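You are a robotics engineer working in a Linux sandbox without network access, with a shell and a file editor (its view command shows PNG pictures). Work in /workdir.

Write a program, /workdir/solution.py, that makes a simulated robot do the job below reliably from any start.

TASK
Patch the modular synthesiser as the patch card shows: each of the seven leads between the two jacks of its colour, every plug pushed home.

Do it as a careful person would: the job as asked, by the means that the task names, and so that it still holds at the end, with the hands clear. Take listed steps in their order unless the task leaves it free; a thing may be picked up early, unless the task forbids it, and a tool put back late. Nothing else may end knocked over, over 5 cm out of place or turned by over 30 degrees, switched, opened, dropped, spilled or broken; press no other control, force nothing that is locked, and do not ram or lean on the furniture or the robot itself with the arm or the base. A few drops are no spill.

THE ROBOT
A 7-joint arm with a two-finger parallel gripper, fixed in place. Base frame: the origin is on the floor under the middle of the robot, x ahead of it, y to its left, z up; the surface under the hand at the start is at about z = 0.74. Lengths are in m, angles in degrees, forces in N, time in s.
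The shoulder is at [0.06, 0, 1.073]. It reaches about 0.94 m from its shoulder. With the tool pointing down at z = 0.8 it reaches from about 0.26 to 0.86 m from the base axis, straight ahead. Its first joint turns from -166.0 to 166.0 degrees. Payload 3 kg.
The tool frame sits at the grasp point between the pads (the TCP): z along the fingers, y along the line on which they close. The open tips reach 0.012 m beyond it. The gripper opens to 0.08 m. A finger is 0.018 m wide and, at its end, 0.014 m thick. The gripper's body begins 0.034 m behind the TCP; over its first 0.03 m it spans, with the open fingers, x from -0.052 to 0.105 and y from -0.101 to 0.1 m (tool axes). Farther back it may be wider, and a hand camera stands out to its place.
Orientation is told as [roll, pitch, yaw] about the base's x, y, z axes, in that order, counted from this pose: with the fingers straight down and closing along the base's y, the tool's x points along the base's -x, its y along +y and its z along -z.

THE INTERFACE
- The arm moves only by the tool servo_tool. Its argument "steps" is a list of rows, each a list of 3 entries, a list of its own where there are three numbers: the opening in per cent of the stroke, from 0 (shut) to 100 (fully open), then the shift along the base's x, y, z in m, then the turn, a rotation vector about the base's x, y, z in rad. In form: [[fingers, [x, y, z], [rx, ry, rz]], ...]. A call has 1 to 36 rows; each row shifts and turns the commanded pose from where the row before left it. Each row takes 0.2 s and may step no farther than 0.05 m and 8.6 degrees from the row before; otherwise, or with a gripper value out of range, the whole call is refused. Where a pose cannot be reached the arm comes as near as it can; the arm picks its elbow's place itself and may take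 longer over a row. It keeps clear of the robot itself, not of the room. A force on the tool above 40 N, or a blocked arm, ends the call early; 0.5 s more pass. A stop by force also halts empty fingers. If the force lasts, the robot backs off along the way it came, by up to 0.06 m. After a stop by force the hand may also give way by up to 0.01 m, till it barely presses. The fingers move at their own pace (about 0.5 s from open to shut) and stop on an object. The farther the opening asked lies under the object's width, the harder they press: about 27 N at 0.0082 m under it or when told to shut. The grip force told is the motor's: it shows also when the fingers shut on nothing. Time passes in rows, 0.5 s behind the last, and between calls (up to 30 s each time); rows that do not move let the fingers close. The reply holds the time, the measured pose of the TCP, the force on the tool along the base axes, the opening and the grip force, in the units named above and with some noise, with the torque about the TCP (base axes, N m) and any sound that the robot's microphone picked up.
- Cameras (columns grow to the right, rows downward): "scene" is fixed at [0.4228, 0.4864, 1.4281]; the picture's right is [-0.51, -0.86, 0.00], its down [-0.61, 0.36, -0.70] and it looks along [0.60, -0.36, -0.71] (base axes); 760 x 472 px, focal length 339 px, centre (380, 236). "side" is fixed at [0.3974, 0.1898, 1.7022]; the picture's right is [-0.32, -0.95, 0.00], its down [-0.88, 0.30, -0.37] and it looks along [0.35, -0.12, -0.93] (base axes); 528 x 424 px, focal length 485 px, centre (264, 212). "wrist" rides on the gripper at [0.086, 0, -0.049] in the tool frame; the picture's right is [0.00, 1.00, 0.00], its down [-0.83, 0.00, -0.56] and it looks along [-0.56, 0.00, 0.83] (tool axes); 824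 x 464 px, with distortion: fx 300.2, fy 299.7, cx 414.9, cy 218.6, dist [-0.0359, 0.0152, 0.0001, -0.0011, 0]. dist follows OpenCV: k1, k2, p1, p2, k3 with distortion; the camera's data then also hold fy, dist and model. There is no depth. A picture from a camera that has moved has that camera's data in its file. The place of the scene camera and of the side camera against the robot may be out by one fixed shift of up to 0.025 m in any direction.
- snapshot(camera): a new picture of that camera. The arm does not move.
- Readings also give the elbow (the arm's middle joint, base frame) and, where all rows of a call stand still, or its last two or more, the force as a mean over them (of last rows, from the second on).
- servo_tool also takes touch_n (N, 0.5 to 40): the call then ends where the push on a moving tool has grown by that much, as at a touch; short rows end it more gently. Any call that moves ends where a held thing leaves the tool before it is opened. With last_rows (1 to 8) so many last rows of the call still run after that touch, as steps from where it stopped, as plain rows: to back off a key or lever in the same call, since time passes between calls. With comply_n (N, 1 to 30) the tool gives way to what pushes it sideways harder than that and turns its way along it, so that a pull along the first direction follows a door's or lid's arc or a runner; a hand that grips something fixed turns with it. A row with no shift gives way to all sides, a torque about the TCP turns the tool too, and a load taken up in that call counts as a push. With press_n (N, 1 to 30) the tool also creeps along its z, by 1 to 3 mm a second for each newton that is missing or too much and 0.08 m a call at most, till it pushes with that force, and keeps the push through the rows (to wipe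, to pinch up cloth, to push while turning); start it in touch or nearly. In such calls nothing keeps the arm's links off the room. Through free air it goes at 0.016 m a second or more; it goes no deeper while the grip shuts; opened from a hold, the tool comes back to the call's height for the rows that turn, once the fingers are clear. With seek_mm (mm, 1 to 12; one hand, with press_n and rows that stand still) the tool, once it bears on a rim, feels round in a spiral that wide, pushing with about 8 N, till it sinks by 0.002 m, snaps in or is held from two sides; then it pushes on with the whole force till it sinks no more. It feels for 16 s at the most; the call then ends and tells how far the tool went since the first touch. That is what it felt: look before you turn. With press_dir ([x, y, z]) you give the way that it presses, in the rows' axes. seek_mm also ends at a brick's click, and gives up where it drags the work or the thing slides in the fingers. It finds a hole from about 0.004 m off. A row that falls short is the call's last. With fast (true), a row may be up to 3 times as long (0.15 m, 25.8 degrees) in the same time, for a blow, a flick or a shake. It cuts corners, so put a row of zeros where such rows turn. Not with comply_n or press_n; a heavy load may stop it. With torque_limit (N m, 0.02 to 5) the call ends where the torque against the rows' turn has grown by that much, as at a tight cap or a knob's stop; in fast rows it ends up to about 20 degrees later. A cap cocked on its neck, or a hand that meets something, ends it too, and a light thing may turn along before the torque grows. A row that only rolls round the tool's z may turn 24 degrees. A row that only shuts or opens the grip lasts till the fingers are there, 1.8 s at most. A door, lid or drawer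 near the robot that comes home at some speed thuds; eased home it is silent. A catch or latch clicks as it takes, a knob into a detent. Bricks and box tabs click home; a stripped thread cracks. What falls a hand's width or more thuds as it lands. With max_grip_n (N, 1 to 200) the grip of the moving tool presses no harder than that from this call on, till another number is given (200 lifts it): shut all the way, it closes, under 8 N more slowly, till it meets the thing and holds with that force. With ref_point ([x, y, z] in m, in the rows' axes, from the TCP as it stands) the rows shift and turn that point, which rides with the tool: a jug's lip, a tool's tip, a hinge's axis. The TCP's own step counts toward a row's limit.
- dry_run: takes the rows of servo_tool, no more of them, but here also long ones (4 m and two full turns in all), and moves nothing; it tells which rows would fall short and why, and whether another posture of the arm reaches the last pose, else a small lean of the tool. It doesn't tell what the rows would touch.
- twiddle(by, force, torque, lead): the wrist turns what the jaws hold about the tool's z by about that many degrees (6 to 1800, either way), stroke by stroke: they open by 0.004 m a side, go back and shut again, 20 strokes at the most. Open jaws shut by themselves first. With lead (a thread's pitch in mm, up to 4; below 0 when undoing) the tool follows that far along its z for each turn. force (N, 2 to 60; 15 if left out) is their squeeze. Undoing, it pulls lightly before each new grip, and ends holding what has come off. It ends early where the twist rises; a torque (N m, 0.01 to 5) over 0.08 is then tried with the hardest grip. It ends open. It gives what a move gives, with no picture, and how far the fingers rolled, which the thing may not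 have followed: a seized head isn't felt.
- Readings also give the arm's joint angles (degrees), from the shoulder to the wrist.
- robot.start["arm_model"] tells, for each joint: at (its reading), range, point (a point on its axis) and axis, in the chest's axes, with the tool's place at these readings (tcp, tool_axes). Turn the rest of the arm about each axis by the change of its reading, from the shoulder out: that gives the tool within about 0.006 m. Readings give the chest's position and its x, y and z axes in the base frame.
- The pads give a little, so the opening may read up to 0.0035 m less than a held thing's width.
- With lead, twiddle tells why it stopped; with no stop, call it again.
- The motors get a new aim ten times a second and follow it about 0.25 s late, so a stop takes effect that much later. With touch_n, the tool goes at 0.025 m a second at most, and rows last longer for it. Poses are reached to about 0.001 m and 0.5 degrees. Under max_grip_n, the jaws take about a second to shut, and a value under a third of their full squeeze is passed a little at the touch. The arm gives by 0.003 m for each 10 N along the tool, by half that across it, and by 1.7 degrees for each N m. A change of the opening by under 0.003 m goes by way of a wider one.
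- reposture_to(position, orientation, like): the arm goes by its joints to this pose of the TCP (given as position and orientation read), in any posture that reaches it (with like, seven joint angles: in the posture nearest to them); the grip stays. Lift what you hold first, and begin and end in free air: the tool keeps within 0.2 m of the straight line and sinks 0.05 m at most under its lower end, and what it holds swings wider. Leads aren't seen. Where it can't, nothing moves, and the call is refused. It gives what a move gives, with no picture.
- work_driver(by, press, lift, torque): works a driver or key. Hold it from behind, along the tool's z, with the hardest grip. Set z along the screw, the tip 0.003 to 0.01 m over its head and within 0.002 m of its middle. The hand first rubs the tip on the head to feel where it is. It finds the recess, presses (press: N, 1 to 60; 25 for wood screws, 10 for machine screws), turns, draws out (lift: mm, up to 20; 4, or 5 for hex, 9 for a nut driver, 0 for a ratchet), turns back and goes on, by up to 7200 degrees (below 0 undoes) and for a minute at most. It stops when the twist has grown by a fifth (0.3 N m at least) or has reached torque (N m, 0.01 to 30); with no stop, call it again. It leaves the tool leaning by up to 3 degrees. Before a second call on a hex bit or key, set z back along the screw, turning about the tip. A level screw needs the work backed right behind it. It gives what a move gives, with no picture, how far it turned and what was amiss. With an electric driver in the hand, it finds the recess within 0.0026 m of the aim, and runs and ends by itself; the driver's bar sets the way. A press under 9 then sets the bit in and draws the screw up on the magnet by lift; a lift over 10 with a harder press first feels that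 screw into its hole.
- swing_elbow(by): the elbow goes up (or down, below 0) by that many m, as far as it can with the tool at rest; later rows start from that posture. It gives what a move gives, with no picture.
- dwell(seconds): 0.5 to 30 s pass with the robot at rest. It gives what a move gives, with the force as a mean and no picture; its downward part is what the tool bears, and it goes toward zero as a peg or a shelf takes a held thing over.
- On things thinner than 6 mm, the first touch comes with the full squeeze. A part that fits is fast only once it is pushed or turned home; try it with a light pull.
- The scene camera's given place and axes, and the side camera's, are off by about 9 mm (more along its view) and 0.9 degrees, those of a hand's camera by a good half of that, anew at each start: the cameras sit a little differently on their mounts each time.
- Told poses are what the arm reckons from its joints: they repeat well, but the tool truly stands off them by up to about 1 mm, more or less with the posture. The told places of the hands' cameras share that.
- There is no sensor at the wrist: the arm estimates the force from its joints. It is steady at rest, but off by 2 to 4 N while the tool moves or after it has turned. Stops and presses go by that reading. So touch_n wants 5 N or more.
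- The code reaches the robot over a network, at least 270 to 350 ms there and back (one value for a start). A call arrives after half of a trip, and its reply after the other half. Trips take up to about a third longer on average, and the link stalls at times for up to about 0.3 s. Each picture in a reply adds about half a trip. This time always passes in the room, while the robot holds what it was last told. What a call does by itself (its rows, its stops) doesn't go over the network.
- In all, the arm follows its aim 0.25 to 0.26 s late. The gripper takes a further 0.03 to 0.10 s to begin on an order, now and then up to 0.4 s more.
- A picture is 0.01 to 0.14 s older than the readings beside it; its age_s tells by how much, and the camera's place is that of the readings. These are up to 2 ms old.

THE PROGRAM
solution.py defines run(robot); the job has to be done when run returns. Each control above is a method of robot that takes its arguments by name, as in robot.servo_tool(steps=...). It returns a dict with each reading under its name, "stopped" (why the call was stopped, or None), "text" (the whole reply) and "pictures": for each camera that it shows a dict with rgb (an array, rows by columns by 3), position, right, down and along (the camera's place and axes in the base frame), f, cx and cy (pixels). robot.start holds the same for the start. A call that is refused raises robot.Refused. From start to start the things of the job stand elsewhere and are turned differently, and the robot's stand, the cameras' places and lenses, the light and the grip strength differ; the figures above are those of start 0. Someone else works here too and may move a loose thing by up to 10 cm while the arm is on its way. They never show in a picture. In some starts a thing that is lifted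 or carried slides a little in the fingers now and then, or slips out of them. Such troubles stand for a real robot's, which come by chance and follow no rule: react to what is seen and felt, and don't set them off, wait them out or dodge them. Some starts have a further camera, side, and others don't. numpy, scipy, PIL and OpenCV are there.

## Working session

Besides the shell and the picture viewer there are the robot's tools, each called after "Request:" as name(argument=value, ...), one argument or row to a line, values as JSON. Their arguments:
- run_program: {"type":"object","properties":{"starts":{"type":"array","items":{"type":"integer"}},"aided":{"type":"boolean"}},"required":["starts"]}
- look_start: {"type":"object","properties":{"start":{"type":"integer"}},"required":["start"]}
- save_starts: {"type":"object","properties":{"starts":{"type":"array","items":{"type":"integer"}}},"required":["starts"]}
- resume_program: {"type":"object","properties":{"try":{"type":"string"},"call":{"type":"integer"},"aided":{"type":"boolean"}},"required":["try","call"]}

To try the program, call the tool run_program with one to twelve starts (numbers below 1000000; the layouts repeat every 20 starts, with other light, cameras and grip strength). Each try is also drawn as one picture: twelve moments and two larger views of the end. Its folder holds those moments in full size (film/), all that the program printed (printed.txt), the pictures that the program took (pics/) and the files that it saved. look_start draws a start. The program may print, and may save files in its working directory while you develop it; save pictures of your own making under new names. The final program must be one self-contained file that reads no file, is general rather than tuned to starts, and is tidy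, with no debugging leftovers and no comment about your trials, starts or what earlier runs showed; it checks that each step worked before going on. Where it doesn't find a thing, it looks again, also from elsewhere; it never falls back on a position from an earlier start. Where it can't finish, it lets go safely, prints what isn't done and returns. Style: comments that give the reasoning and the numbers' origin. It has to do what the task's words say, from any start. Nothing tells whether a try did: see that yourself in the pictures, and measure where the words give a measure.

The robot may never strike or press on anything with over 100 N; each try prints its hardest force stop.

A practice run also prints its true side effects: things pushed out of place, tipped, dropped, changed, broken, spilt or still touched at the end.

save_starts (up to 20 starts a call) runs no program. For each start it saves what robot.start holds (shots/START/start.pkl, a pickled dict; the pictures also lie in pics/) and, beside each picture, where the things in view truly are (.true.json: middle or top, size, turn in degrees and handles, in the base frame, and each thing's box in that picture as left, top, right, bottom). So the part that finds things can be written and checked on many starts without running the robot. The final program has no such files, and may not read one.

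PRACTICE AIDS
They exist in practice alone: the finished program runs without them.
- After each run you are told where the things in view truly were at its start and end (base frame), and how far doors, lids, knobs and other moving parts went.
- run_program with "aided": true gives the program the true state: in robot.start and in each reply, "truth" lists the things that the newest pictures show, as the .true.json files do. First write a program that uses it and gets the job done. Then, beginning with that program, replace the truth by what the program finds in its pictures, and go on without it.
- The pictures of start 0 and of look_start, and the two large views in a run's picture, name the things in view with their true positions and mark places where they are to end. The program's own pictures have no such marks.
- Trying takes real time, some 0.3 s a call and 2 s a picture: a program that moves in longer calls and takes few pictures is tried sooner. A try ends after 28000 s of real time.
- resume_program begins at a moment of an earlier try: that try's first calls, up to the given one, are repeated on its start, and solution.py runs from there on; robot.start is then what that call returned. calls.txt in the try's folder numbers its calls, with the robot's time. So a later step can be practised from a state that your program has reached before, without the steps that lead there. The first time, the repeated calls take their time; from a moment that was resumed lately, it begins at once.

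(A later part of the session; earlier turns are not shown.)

View /workdir/pics/a.png

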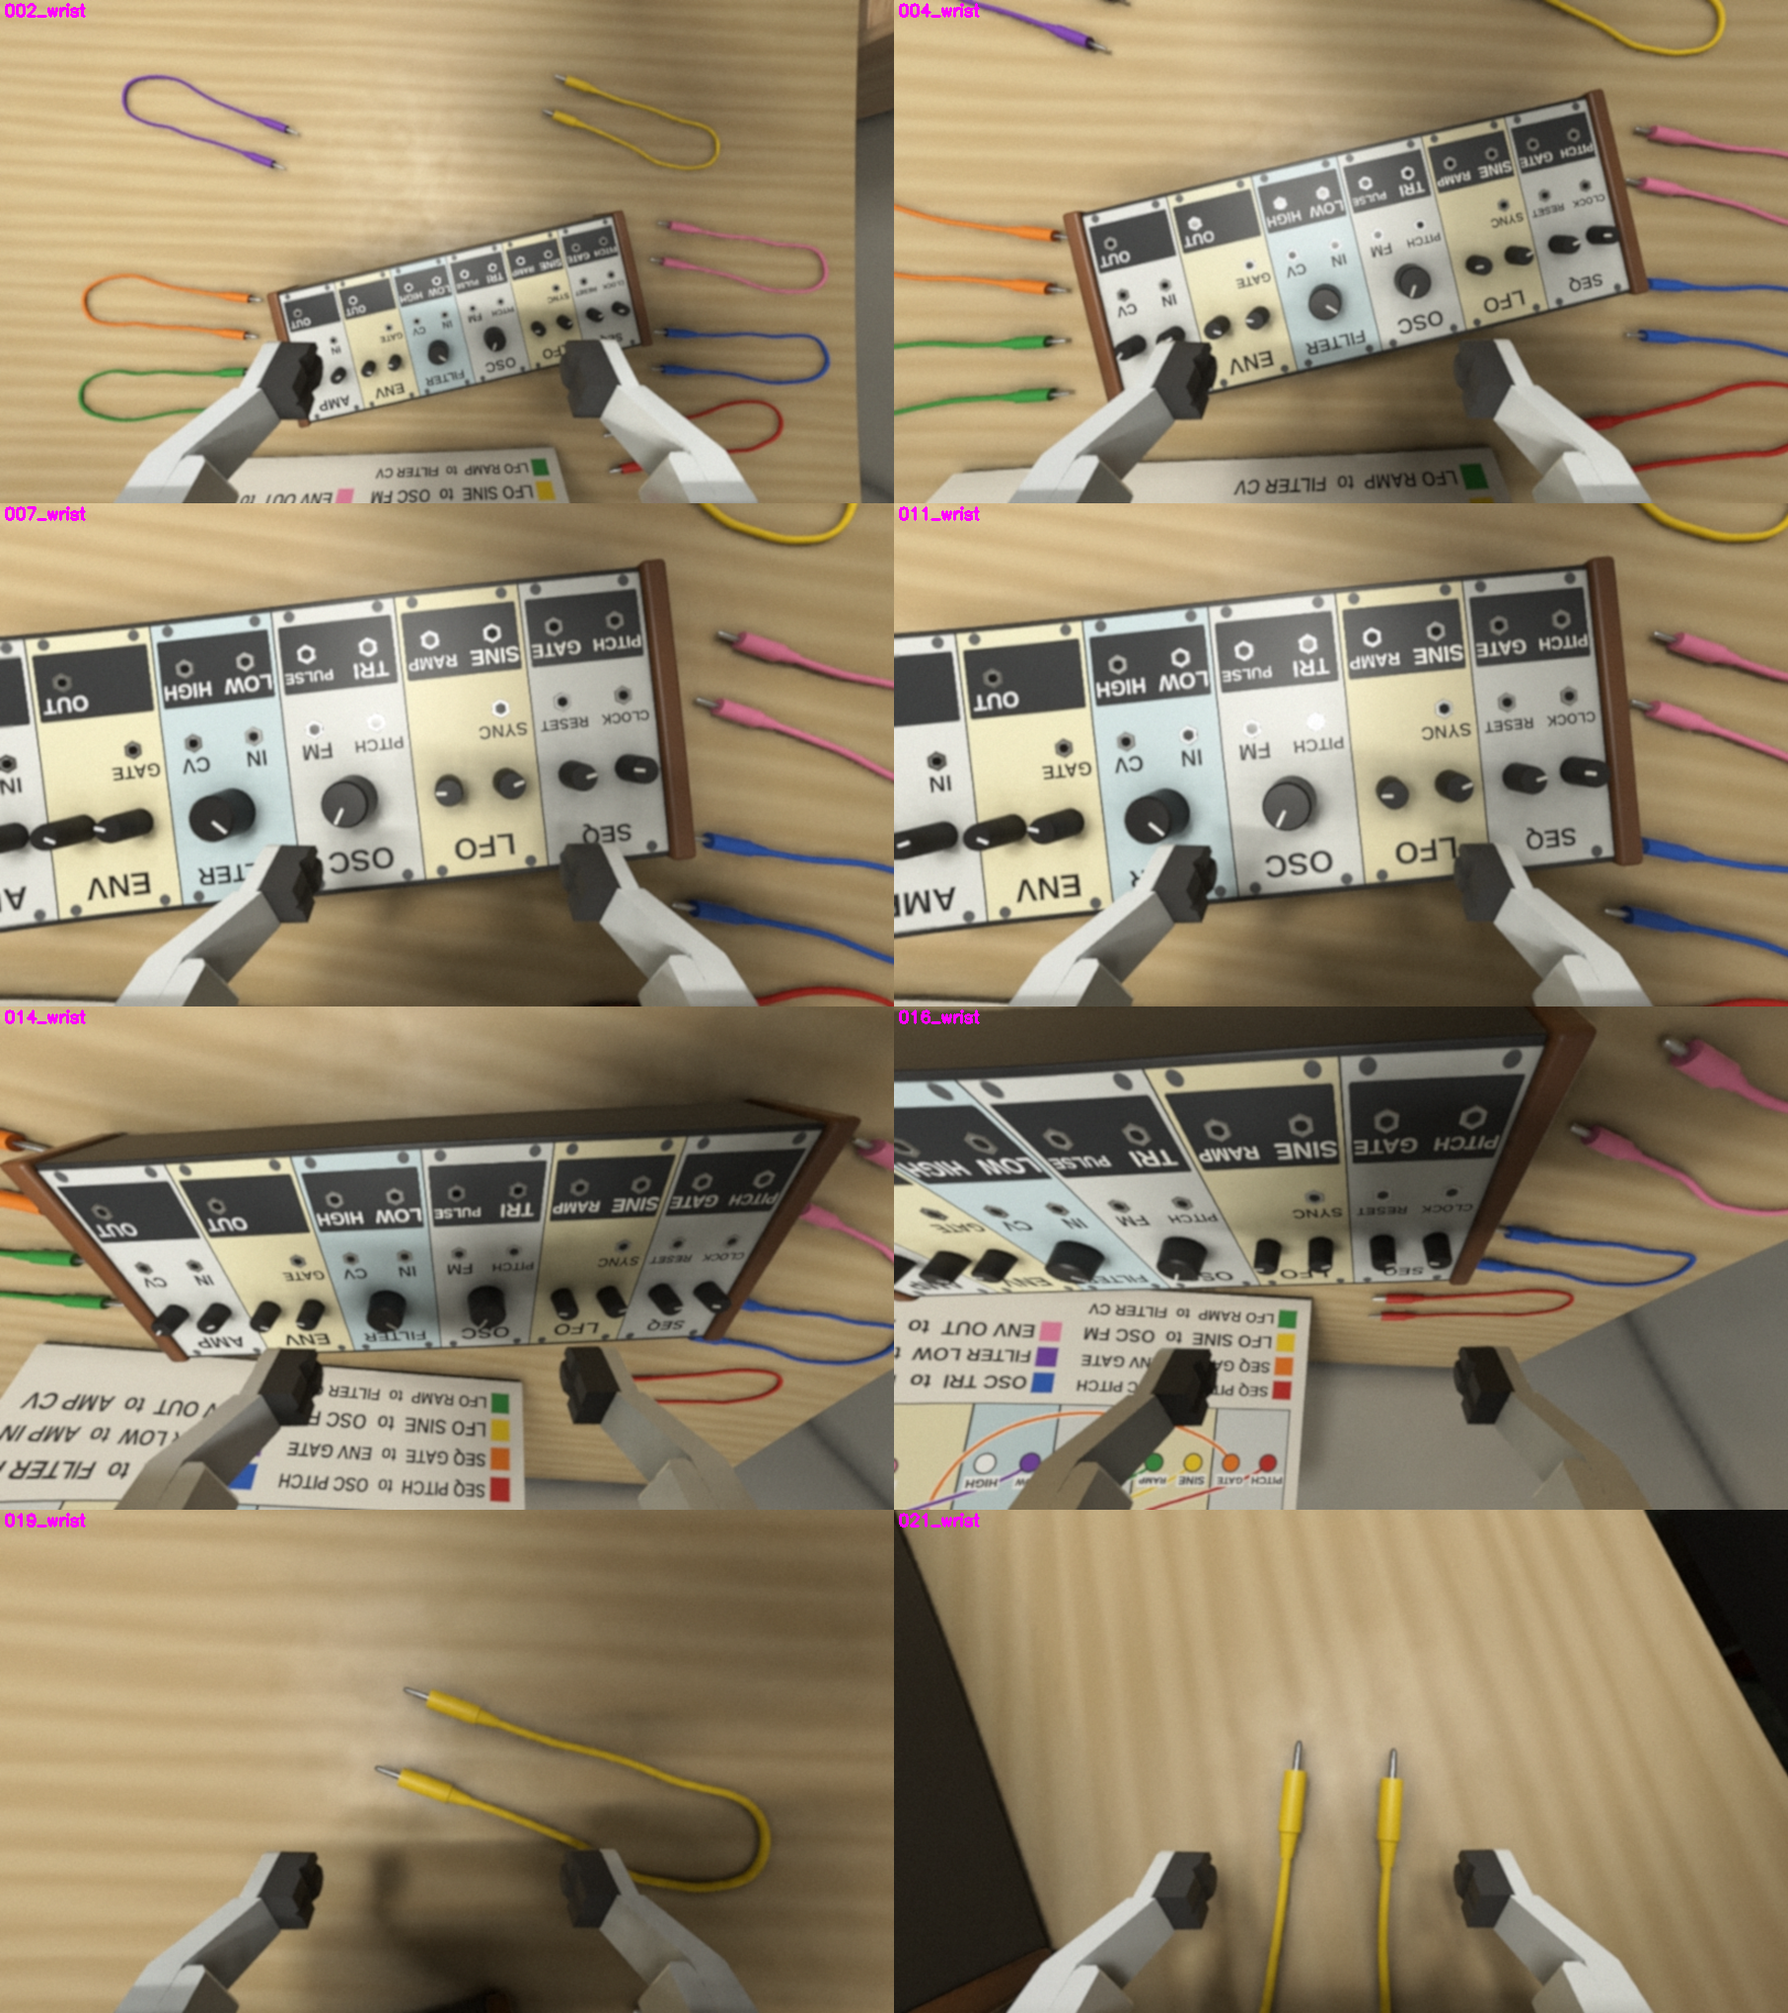

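View /workdir/pics/b.png

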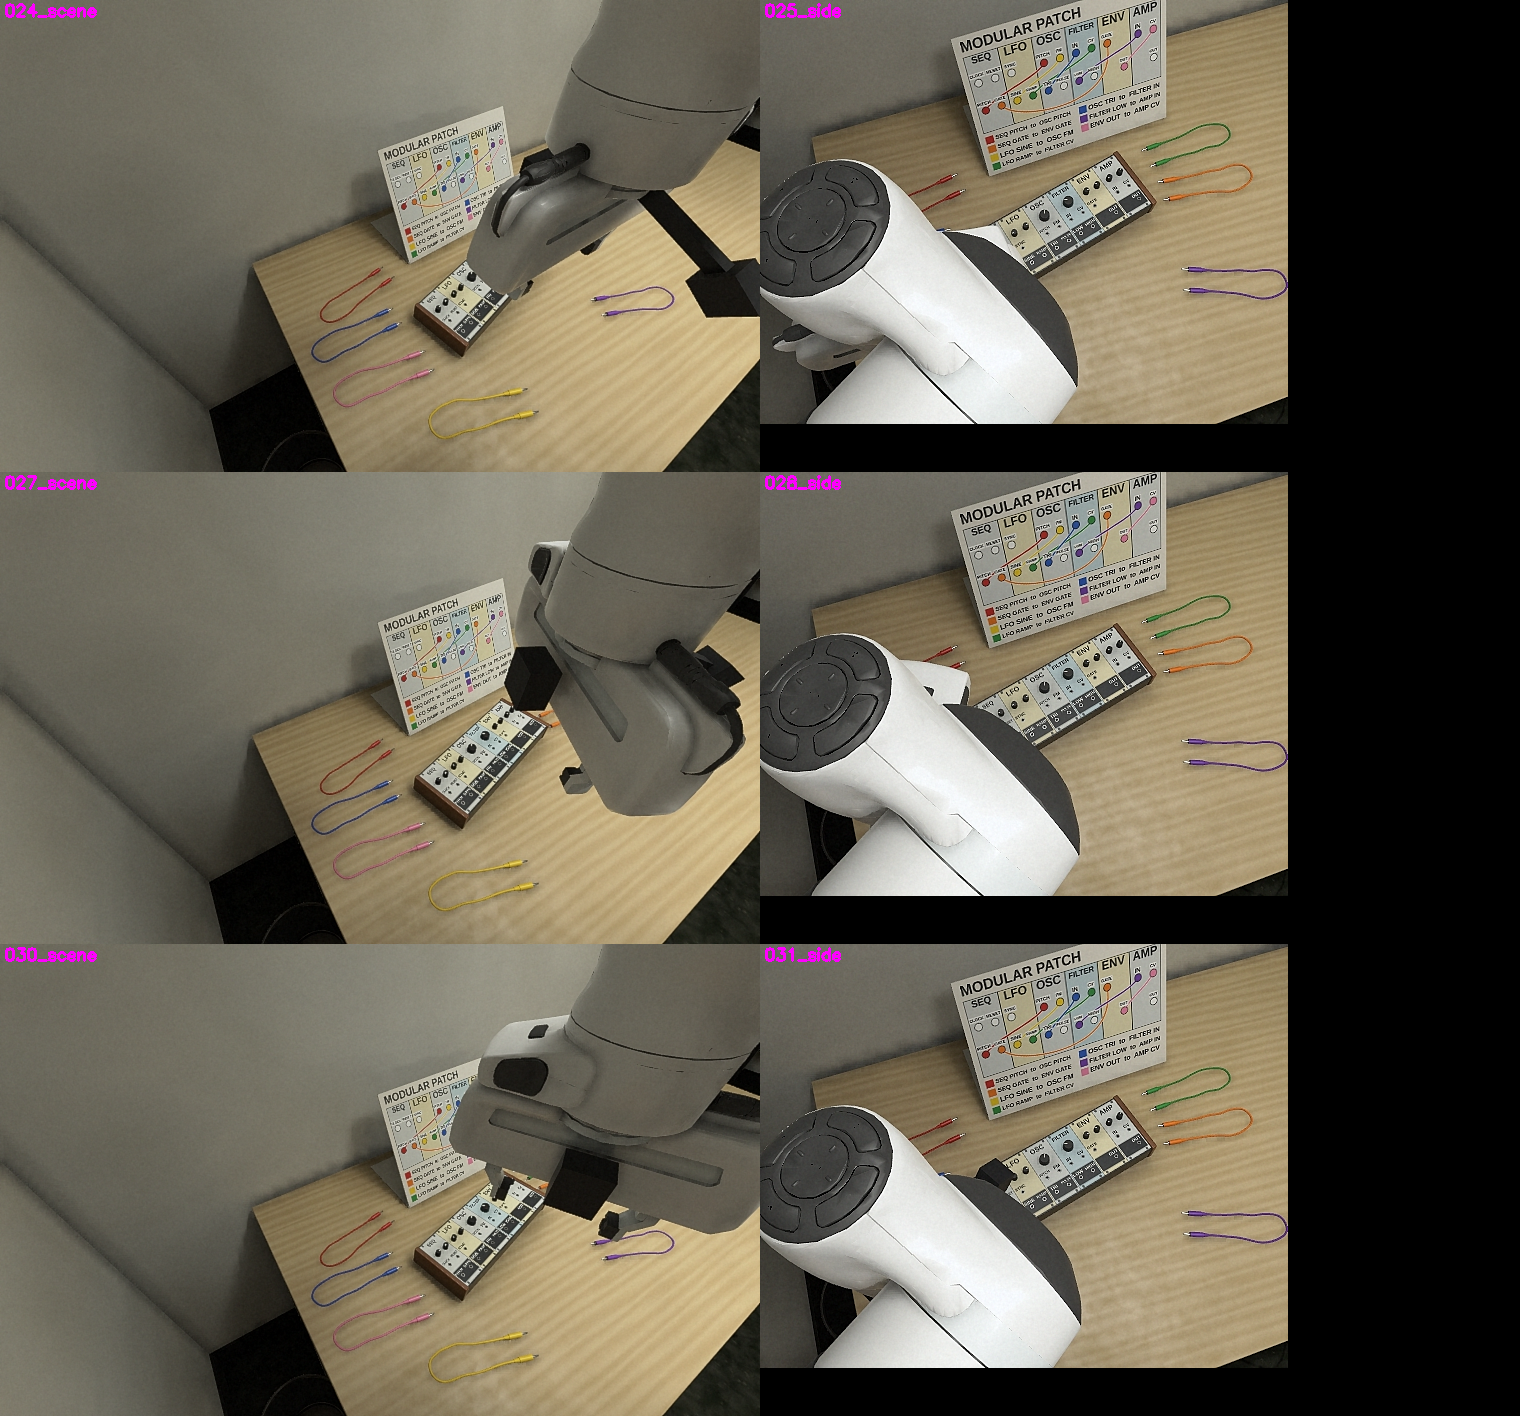

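```bash
cd /workdir; cat > dev/geo.py <<'EOF'
import numpy as np, cv2, pickle, json
def proj(p, X):
    D = np.asarray(X,float) - p['position']
    z = D@np.array(p['along']); x = D@np.array(p['right'])/z; y = D@np.array(p['down'])/z
    if 'dist' in p:
        k1,k2,p1,p2,k3 = p['dist']; r2=x*x+y*y; g=1+k1*r2+k2*r2*r2+k3*r2**3
        x,y = x*g+2*p1*x*y+p2*(r2+2*x*x), y*g+p1*(r2+2*y*y)+2*p2*x*y
    return np.stack([p['cx']+p['f']*x, p['cy']+p.get('fy',p['f'])*y],-1)
def rect(p, o, yaw, z, ur, vr, res):
    c,s=np.cos(np.radians(yaw)),np.sin(np.radians(yaw))
    U=np.array([s,-c,0]);V=np.array([c,s,0])
    u,v=np.meshgrid(np.arange(ur[0],ur[1],res),np.arange(vr[1],vr[0],-res))
    X=np.array([o[0],o[1],z])+u[...,None]*U+v[...,None]*V
    q=proj(p,X).astype('f4')
    return cv2.remap(np.ascontiguousarray(p['rgb'][...,::-1]),q[...,0],q[...,1],cv2.INTER_CUBIC)
def load(run,n,cam='wrist'):
    import glob
    return pickle.load(open(glob.glob(f'/workdir/runs/{run}*/s{n:03d}_{cam}*.pkl')[0],'rb'))['pic']
EOF
python3 -c "
import sys; sys.path.insert(0,'dev')
from geo import *
P=[load('002',i) for i in range(9)]
for z in np.arange(0.78,0.81,0.002):
    a=[cv2.cvtColor(rect(P[i],(0.74,0.03),13,z,(-.08,.08),(-.05,.0),.0005),cv2.COLOR_BGR2GRAY).astype('f4') for i in (1,2,5,6)]
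    print(round(z,3),[np.round(cv2.phaseCorrelate(a[0],b)[0],1) for b in a[1:]])
cv2.imwrite('pics/a.png',np.vstack([rect(P[i],(0.755,0.0),13,0.795,(-.22,.22),(-.085,.085),.00025) for i in (1,2,5)]))
print(pickle.load(open('runs/002_start0/s001_wrist.pkl','rb'))['snap'])
"
```

```text
0.78 [array([ 3.3, -1.4]), array([  0.8, -18.2]), array([ 0.2, 14.9])]
0.782 [array([ 1.8, -1.6]), array([  1.3, -15. ]), array([-18.4,  15. ])]
0.784 [array([-1.6, -1.8]), array([  0.7, -12. ]), array([ 0.4, -3.6])]
0.786 [array([5.5, 0.8]), array([ 0.2, -9.3]), array([0.4, 0.1])]
0.788 [array([-34.8,  44.7]), array([-0.9, -6.4]), array([ 0.2, -3.2])]
0.79 [array([-114.9,   -1.6]), array([-2. , -4.4]), array([5. , 0.6])]
0.792 [array([-2.6, -1.7]), array([-1.7, -0.5]), array([-9.9, -5.4])]
0.794 [array([41.3, -0.5]), array([-3.2,  2.2]), array([-14.9,  -1. ])]
0.796 [array([ 0. , -2.7]), array([ 1.1, -0.8]), array([-0.3,  9.5])]
0.798 [array([-1.7, -2.2]), array([1. , 0.5]), array([-0.8,  9.1])]
0.8 [array([-115.7,   -0.5]), array([-0.1, -8.1]), array([-109.1,   15.5])]
0.802 [array([-75.1,  -5.3]), array([-1.1, -2. ]), array([1. , 0.1])]
0.804 [array([-7.2, -2.8]), array([-0.7, -1.2]), array([ 2.5, 21.8])]
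0.806 [array([-2.8, -0.1]), array([-0.8,  2.4]), array([-8.2, -3.5])]
0.808 [array([ 3.7, -9.6]), array([-1.2, -1.4]), array([ 0.5, -9.6])]
0.81 [array([-70.5,  -0. ]), array([ 28.6, -12.8]), array([-17.3,  -3.7])]
{'stopped': None, 'text': 'taken', 'taken': ''}
```

View /workdir/pics/a.png

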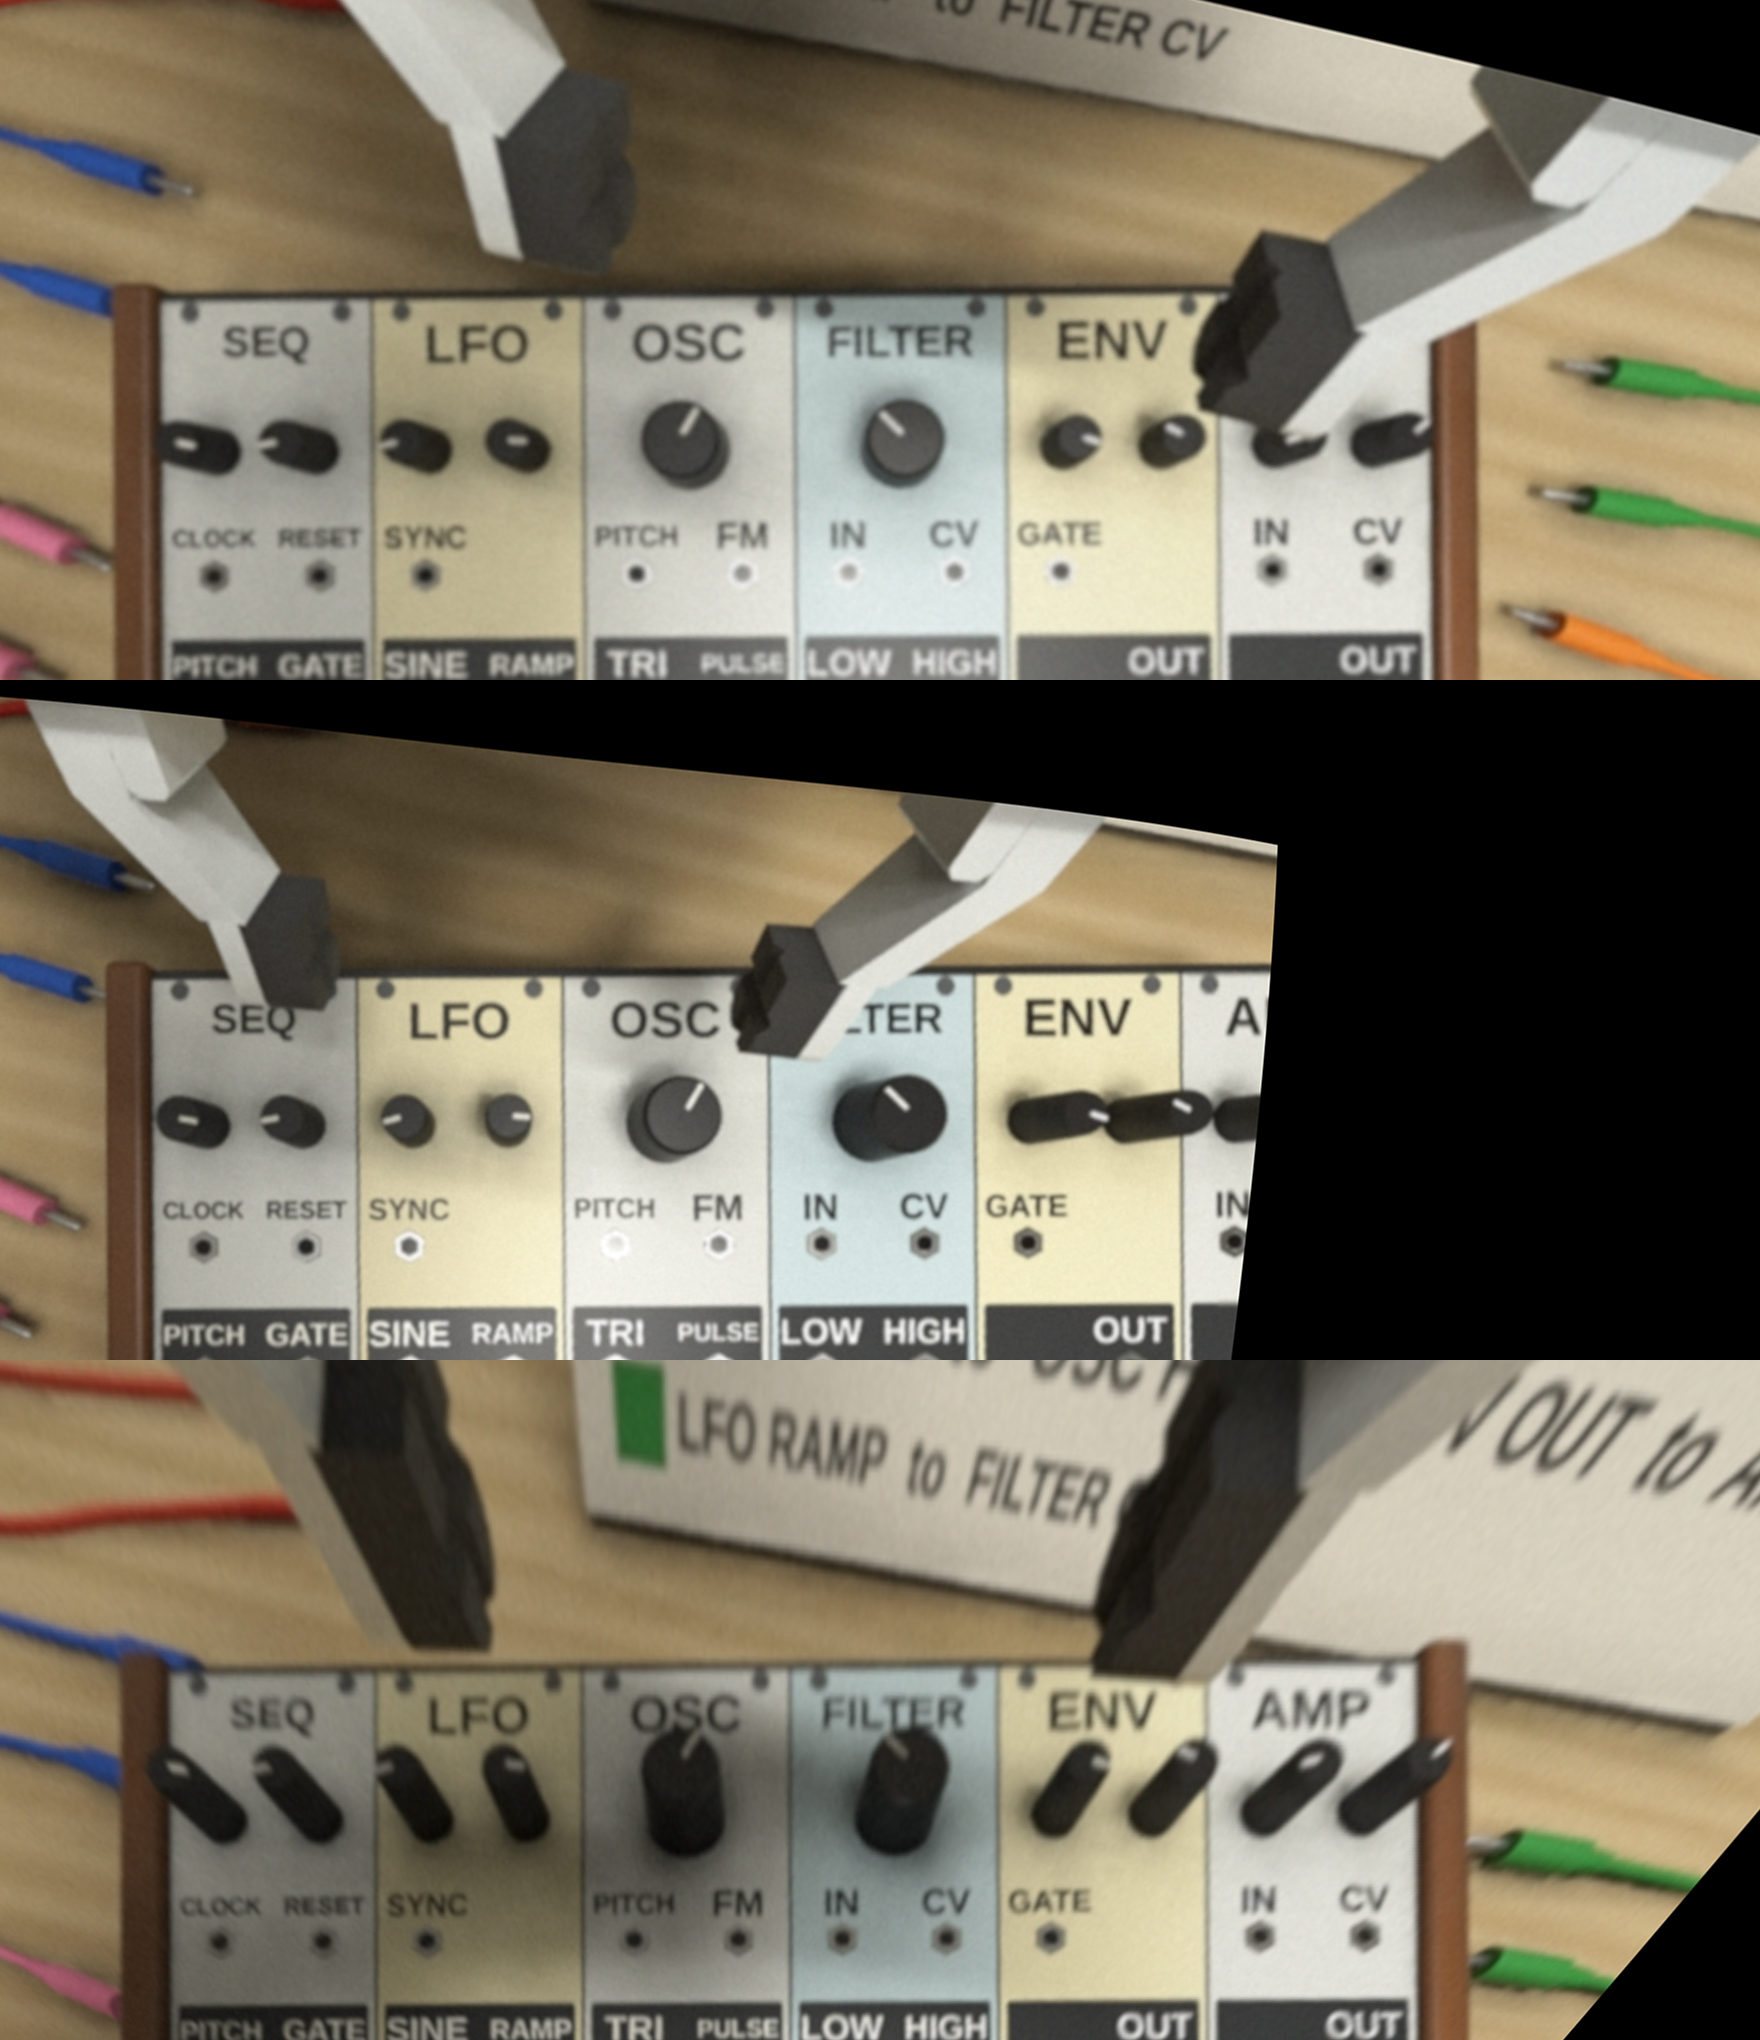

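```bash
cd /workdir; cat > dev/ba0.py <<'EOF'
import sys; sys.path.insert(0,'dev')
from geo import *
from scipy.optimize import least_squares
from scipy.spatial.transform import Rotation as Rot
P=[load('002',i) for i in (0,1,2,4,5,6)]
def corr(p,c):
    A=np.array([p['right'],p['down'],p['along']]).T
    q=dict(p); q['position']=p['position']+A@c[:3]; B=A@Rot.from_rotvec(c[3:6]).as_matrix()
    q['right'],q['down'],q['along']=B.T; return q
def W(x,uv):
    c,s=np.cos(np.radians(x[2])),np.sin(np.radians(x[2]))
    return np.array([x[0],x[1],x[3]])+uv[:,:1]*np.array([s,-c,0])+uv[:,1:2]*np.array([c,s,0])
def model(m):
    mod,su,sv,jb,jf=m
    pts=[]
    for k in range(6):
        c=(k-2.5)*mod
        for a in (-1,1):
            for b in (-1,1): pts.append((c+a*su,b*sv))
    for k in (0,1,2,4,5,6,7,8,10,11): pts.append(((k-5.5)*mod/2,jb))
    for k in (0,1,2,3,4,5,6,7,9,11): pts.append(((k-5.5)*mod/2,jf))
    return np.array(pts)
x=np.array([0.7125,0.0,13.2,0.784]); m=np.array([.056,.0205,.061,-.012,-.044]); c=np.zeros(6)
if len(sys.argv)>1: x[:2]=float(sys.argv[1]),float(sys.argv[2])
res=.00025
def draw():
    ims=[]
    for p in P:
        im=rect(corr(p,c),x[:2],x[2],x[3],(-.19,.19),(-.075,.075),res)
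        for u,v in model(m): cv2.drawMarker(im,(int(round((u+.19)/res)),int(round((.075-v)/res))),(0,0,255),0,8)
        ims.append(im)
    cv2.imwrite('pics/a.png',cv2.resize(np.vstack([np.hstack(ims[i:i+2]) for i in (0,2,4)]),None,fx=.66,fy=.66,interpolation=cv2.INTER_AREA))
if len(sys.argv)>3:
  for it,rad in enumerate((24,16,8,6,6)):
    obs=[]
    for i,p in enumerate(P):
        q=corr(p,c)
        im=rect(q,x[:2],x[2],x[3],(-.19,.19),(-.075,.075),res)[...,1].astype('f4')
        g=np.log(im+10); d=cv2.GaussianBlur(g,(0,0),9)-cv2.GaussianBlur(g,(0,0),5)
        for j,(u,v) in enumerate(model(m)):
            a,b=int(round((u+.19)/res)),int(round((.075-v)/res))
            w=d[b-rad:b+rad+1,a-rad:a+rad+1]; k=np.unravel_index(w.argmax(),w.shape)
            if w.max()<0.08 or min(k)==0 or max(k)==2*rad: continue
            dy=.5*(w[k[0]-1,k[1]]-w[k[0]+1,k[1]])/(w[k[0]-1,k[1]]+w[k[0]+1,k[1]]-2*w[k]); dx=.5*(w[k[0],k[1]-1]-w[k[0],k[1]+1])/(w[k[0],k[1]-1]+w[k[0],k[1]+1]-2*w[k])
            uv=np.array([[(a-rad+k[1]+dx)*res-.19,.075-(b-rad+k[0]+dy)*res]])
            obs.append((i,j,proj(q,W(x,uv))[0]))
    def f(z):
        X=W(z[:4],model(z[4:9])); Q=[proj(corr(p,z[9:]),X) for p in P]
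        return np.concatenate([np.concatenate([Q[i][j]-o for i,j,o in obs]),z[9:12]/.005*.3,z[12:]/.009*.3])
    r=least_squares(f,np.r_[x,m,c],loss='soft_l1',f_scale=.5,x_scale=np.r_[.001,.001,.1,.001,[.0003]*5,[.001]*3,[.002]*3])
    x,m,c=r.x[:4],r.x[4:9],r.x[9:]
    print(len(obs),np.median(abs(r.fun)).round(2),x.round(4),m.round(5),c.round(4))
draw()
EOF
python3 dev/ba0.py 0.748 0.014
```

```text
(no output)
```

View /workdir/pics/a.png

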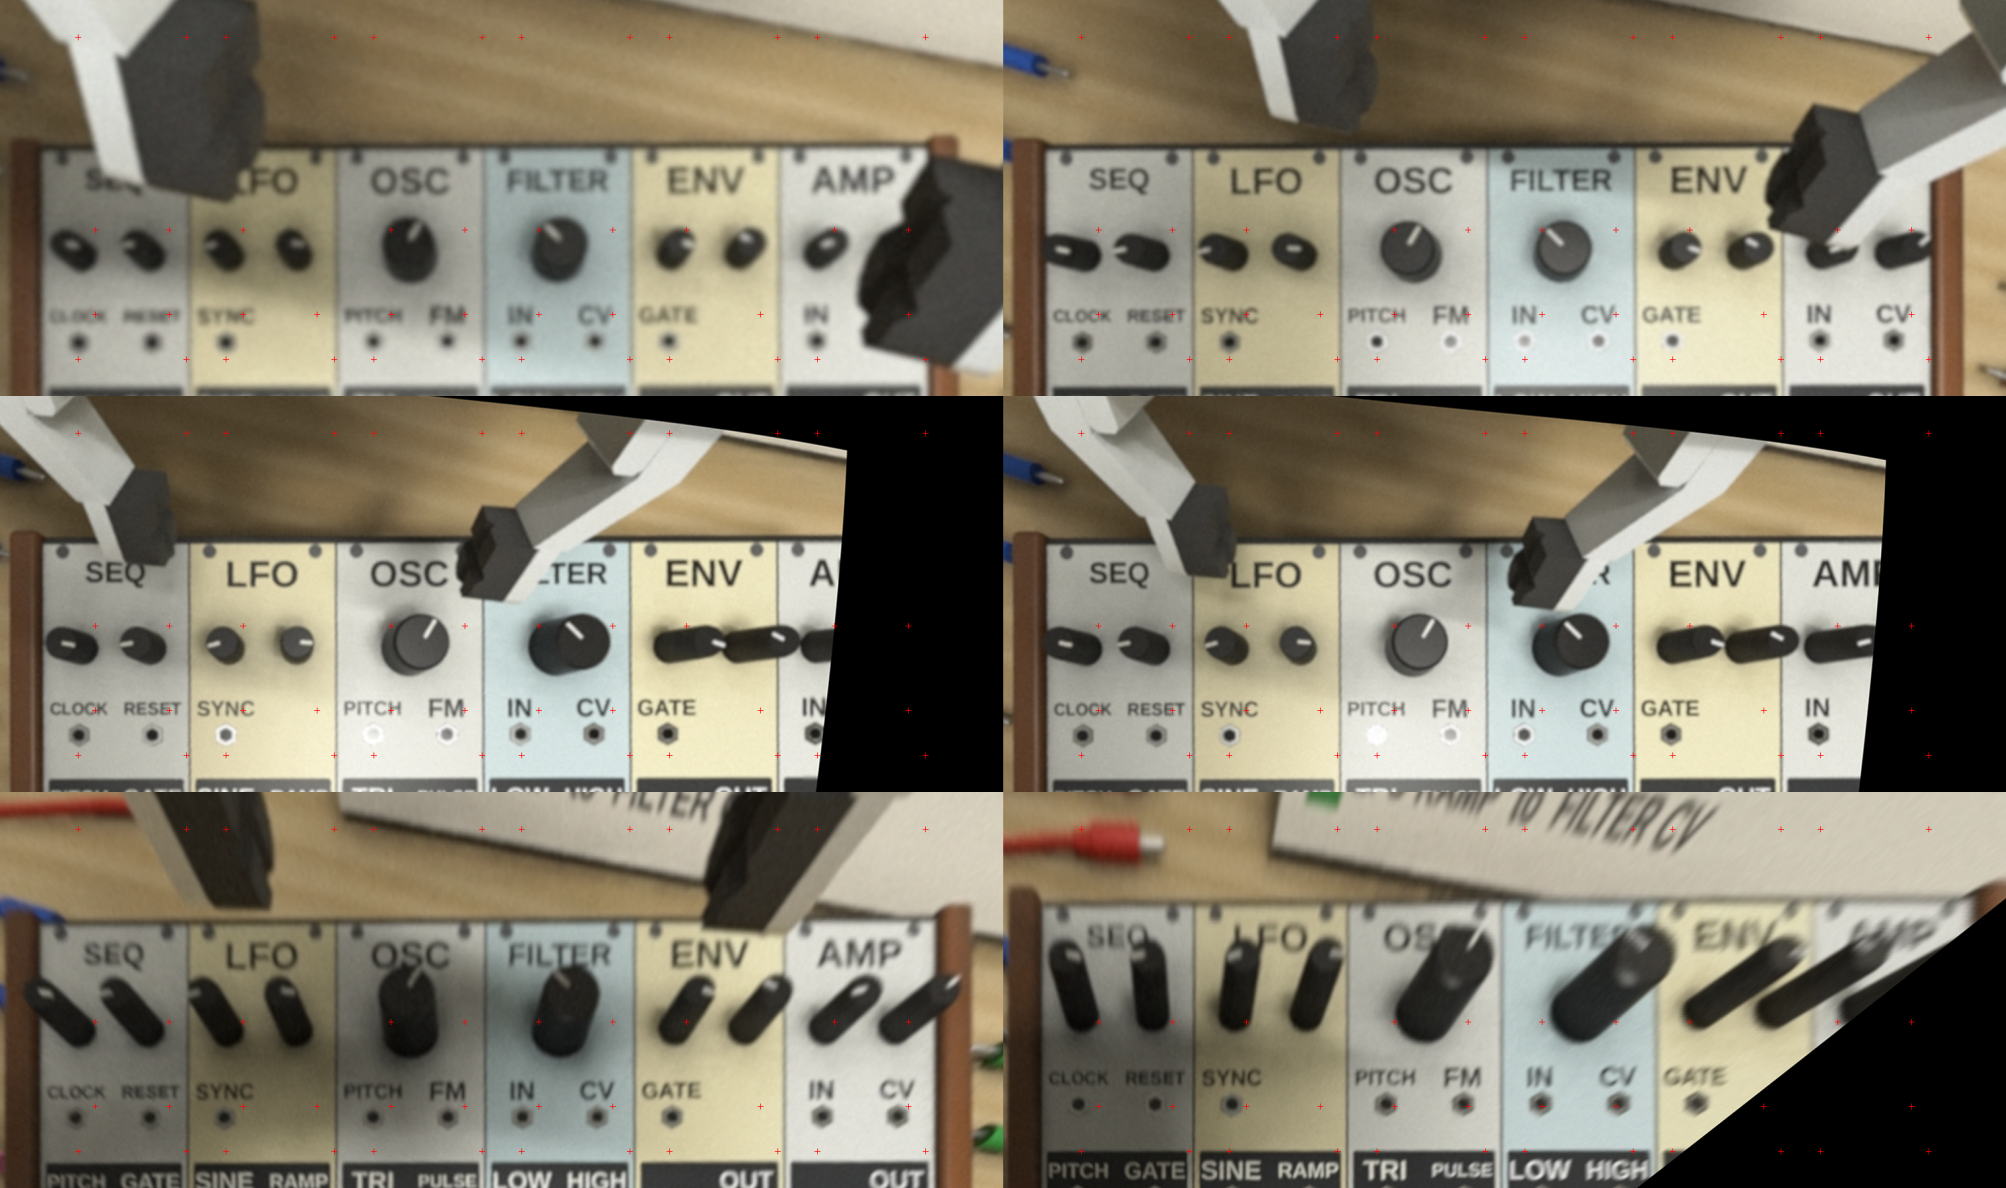

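```bash
cd /workdir; sed -i 's/.061,-.012,-.044/.061,-.009,-.043/' dev/ba0.py; python3 dev/ba0.py 0.7023 0.0095 1
```

```text
106 0.27 [ 0.7026  0.0176 13.0773  0.78  ] [ 0.05614  0.01998  0.06061 -0.00894 -0.04306] [0.0072 0.001  0.0031 0.0042 0.0013 0.005 ]
153 0.18 [ 0.7036  0.018  13.251   0.7798] [ 0.0562   0.02019  0.06079 -0.00886 -0.04308] [0.0077 0.0015 0.0029 0.0013 0.0008 0.0017]
152 0.15 [ 0.7024  0.0162 13.1561  0.7797] [ 0.05616  0.0202   0.06075 -0.00882 -0.04299] [0.0061 0.     0.0032 0.0004 0.0006 0.0033]
149 0.15 [ 0.7022  0.0154 13.0901  0.7796] [ 0.05617  0.02021  0.06077 -0.00883 -0.04303] [ 0.0053 -0.0003  0.0031  0.0003  0.0007  0.0044]
149 0.15 [ 0.702   0.0151 13.0623  0.7796] [ 0.05616  0.02022  0.06076 -0.00883 -0.04301] [ 0.005  -0.0004  0.0032  0.0003  0.0008  0.0049]
```

View /workdir/pics/a.png

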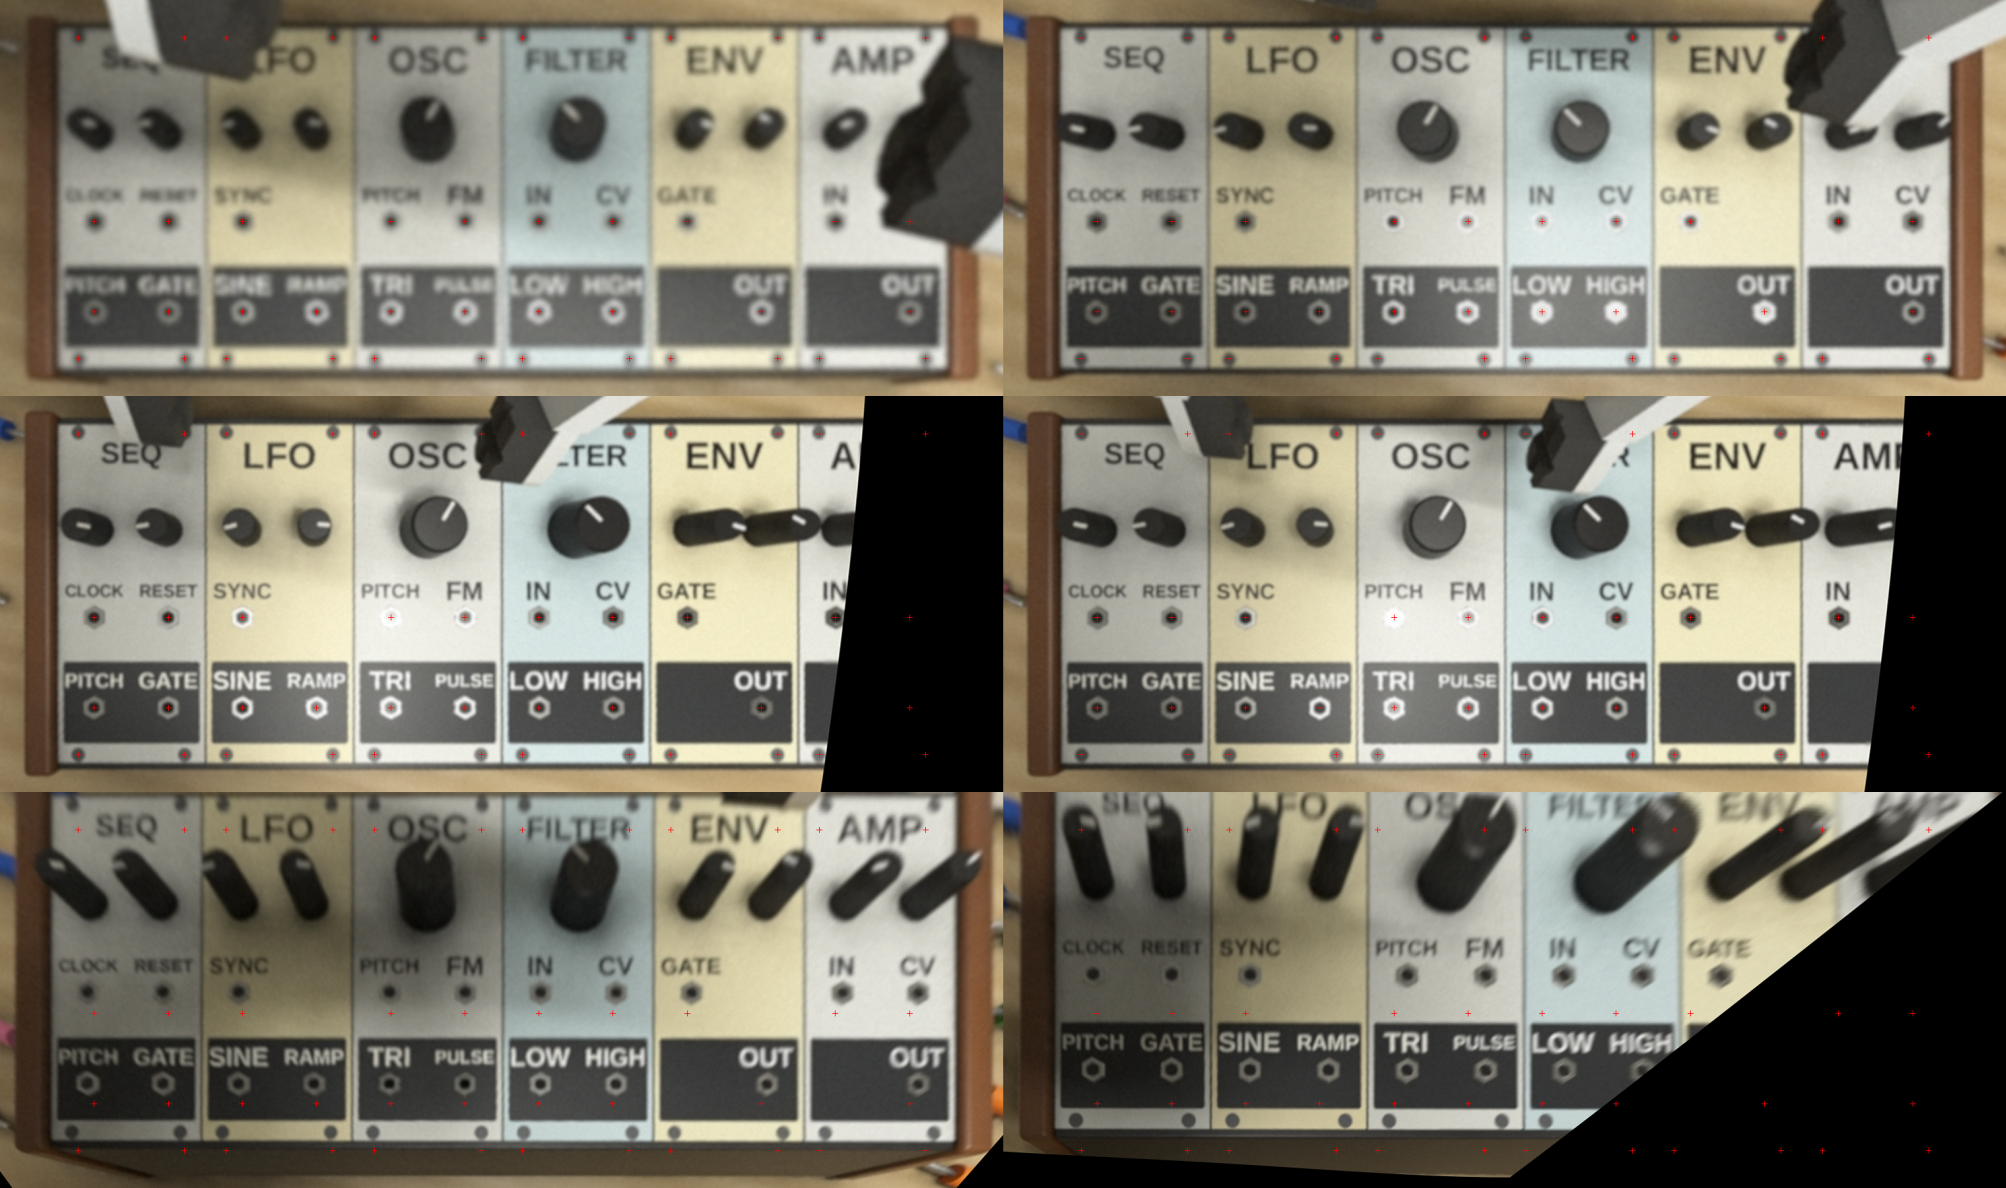

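```bash
cd /workdir; python3 - <<'EOF'
s=open('dev/ba0.py').read()
s=s.replace("""        for j,(u,v) in enumerate(model(m)):
            a,b=int(round((u+.19)/res)),int(round((.075-v)/res))
""","""        ab=np.array([(int(round((u+.19)/res)),int(round((.075-v)/res))) for u,v in model(m)])
        sh=(0,0)
        if it<4:
            dd=cv2.dilate(d.clip(0,.15),np.ones((7,7)))
            sh=max(((i_,j_) for i_ in range(-40,41,2) for j_ in range(-44,45,2)),key=lambda s:dd[ab[:,1]+s[1],ab[:,0]+s[0]].sum())
        for j,(u,v) in enumerate(model(m)):
            a,b=ab[j]+sh
""").replace("(24,16,8,6,6)","(10,10,8,8,6,6,5)")
open('dev/ba0.py','w').write(s)
EOF
python3 dev/ba0.py 0.7023 0.0095 1
```

```text
198 0.29 [ 0.7002  0.021  13.4108  0.7895] [ 0.05587  0.02008  0.06046 -0.00882 -0.04272] [ 0.011  -0.0017 -0.0058  0.0013  0.0001 -0.0014]
218 0.18 [ 0.7011  0.015  13.0219  0.7913] [ 0.05604  0.02017  0.06067 -0.00889 -0.04294] [ 0.0049 -0.0012 -0.0082  0.0003  0.0008  0.0051]
219 0.18 [ 0.7011  0.015  13.0147  0.7913] [ 0.05602  0.02016  0.06065 -0.00888 -0.04295] [ 0.0048 -0.0012 -0.0081  0.0002  0.0009  0.0052]
219 0.18 [ 0.7011  0.015  13.0124  0.7913] [ 0.05602  0.02017  0.06065 -0.00888 -0.04294] [ 0.0048 -0.0012 -0.0081  0.0002  0.001   0.0052]
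216 0.18 [ 0.7011  0.0149 13.016   0.7913] [ 0.05603  0.02017  0.06066 -0.00888 -0.04293] [ 0.0047 -0.0012 -0.0082  0.0002  0.0009  0.0052]
215 0.18 [ 0.7011  0.0149 13.0149  0.7913] [ 0.05603  0.02017  0.06065 -0.00887 -0.04292] [ 0.0047 -0.0012 -0.0082  0.0002  0.0009  0.0052]
214 0.18 [ 0.7011  0.0149 13.0137  0.7913] [ 0.05603  0.02017  0.06064 -0.00886 -0.04291] [ 0.0048 -0.0012 -0.0082  0.0002  0.0009  0.0052]
```

```bash
cd /workdir; cat > dev/t1.py <<'EOF'
import sys; sys.path.insert(0,'dev')
from geo import *
from scipy.spatial.transform import Rotation as Rot
def corr(p,c):
    A=np.array([p['right'],p['down'],p['along']]).T
    q=dict(p); q['position']=p['position']+A@c[:3]; B=A@Rot.from_rotvec(c[3:6]).as_matrix()
    q['right'],q['down'],q['along']=B.T; return q
c=np.array([ 0.0048,-0.0012,-0.0082,0.0002,0.0009,0.0052])
ims=[]
for n in (7,8):
  for o in ((0.448,0.144),(0.487,0.129)):
    im=rect(corr(load('002',n),c),o,160,.745,(-.05,.05),(-.015,.015),.0001)
    for k in range(0,1000,50): cv2.line(im,(k,0),(k,20 if k%100 else 40),(0,0,255))
    cv2.drawMarker(im,(500,150),(255,0,0))
    ims.append(im)
cv2.imwrite('pics/a.png',np.vstack(ims))
EOF
python3 dev/t1.py; python3 -c "
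import cv2,numpy as np
a=cv2.imread('/workdir/shots/12/pics/000_side.png')[0:220,0:180]
b=cv2.imread('/workdir/shots/7/pics/000_side.png')[0:220,0:220]
c=cv2.imread('/workdir/shots/15/pics/000_side.png')[0:220,0:180]
cv2.imwrite('/workdir/pics/b.png',cv2.resize(np.hstack([a,b,c]),None,fx=3,fy=3,interpolation=2))"
```

```text
(no output)
```

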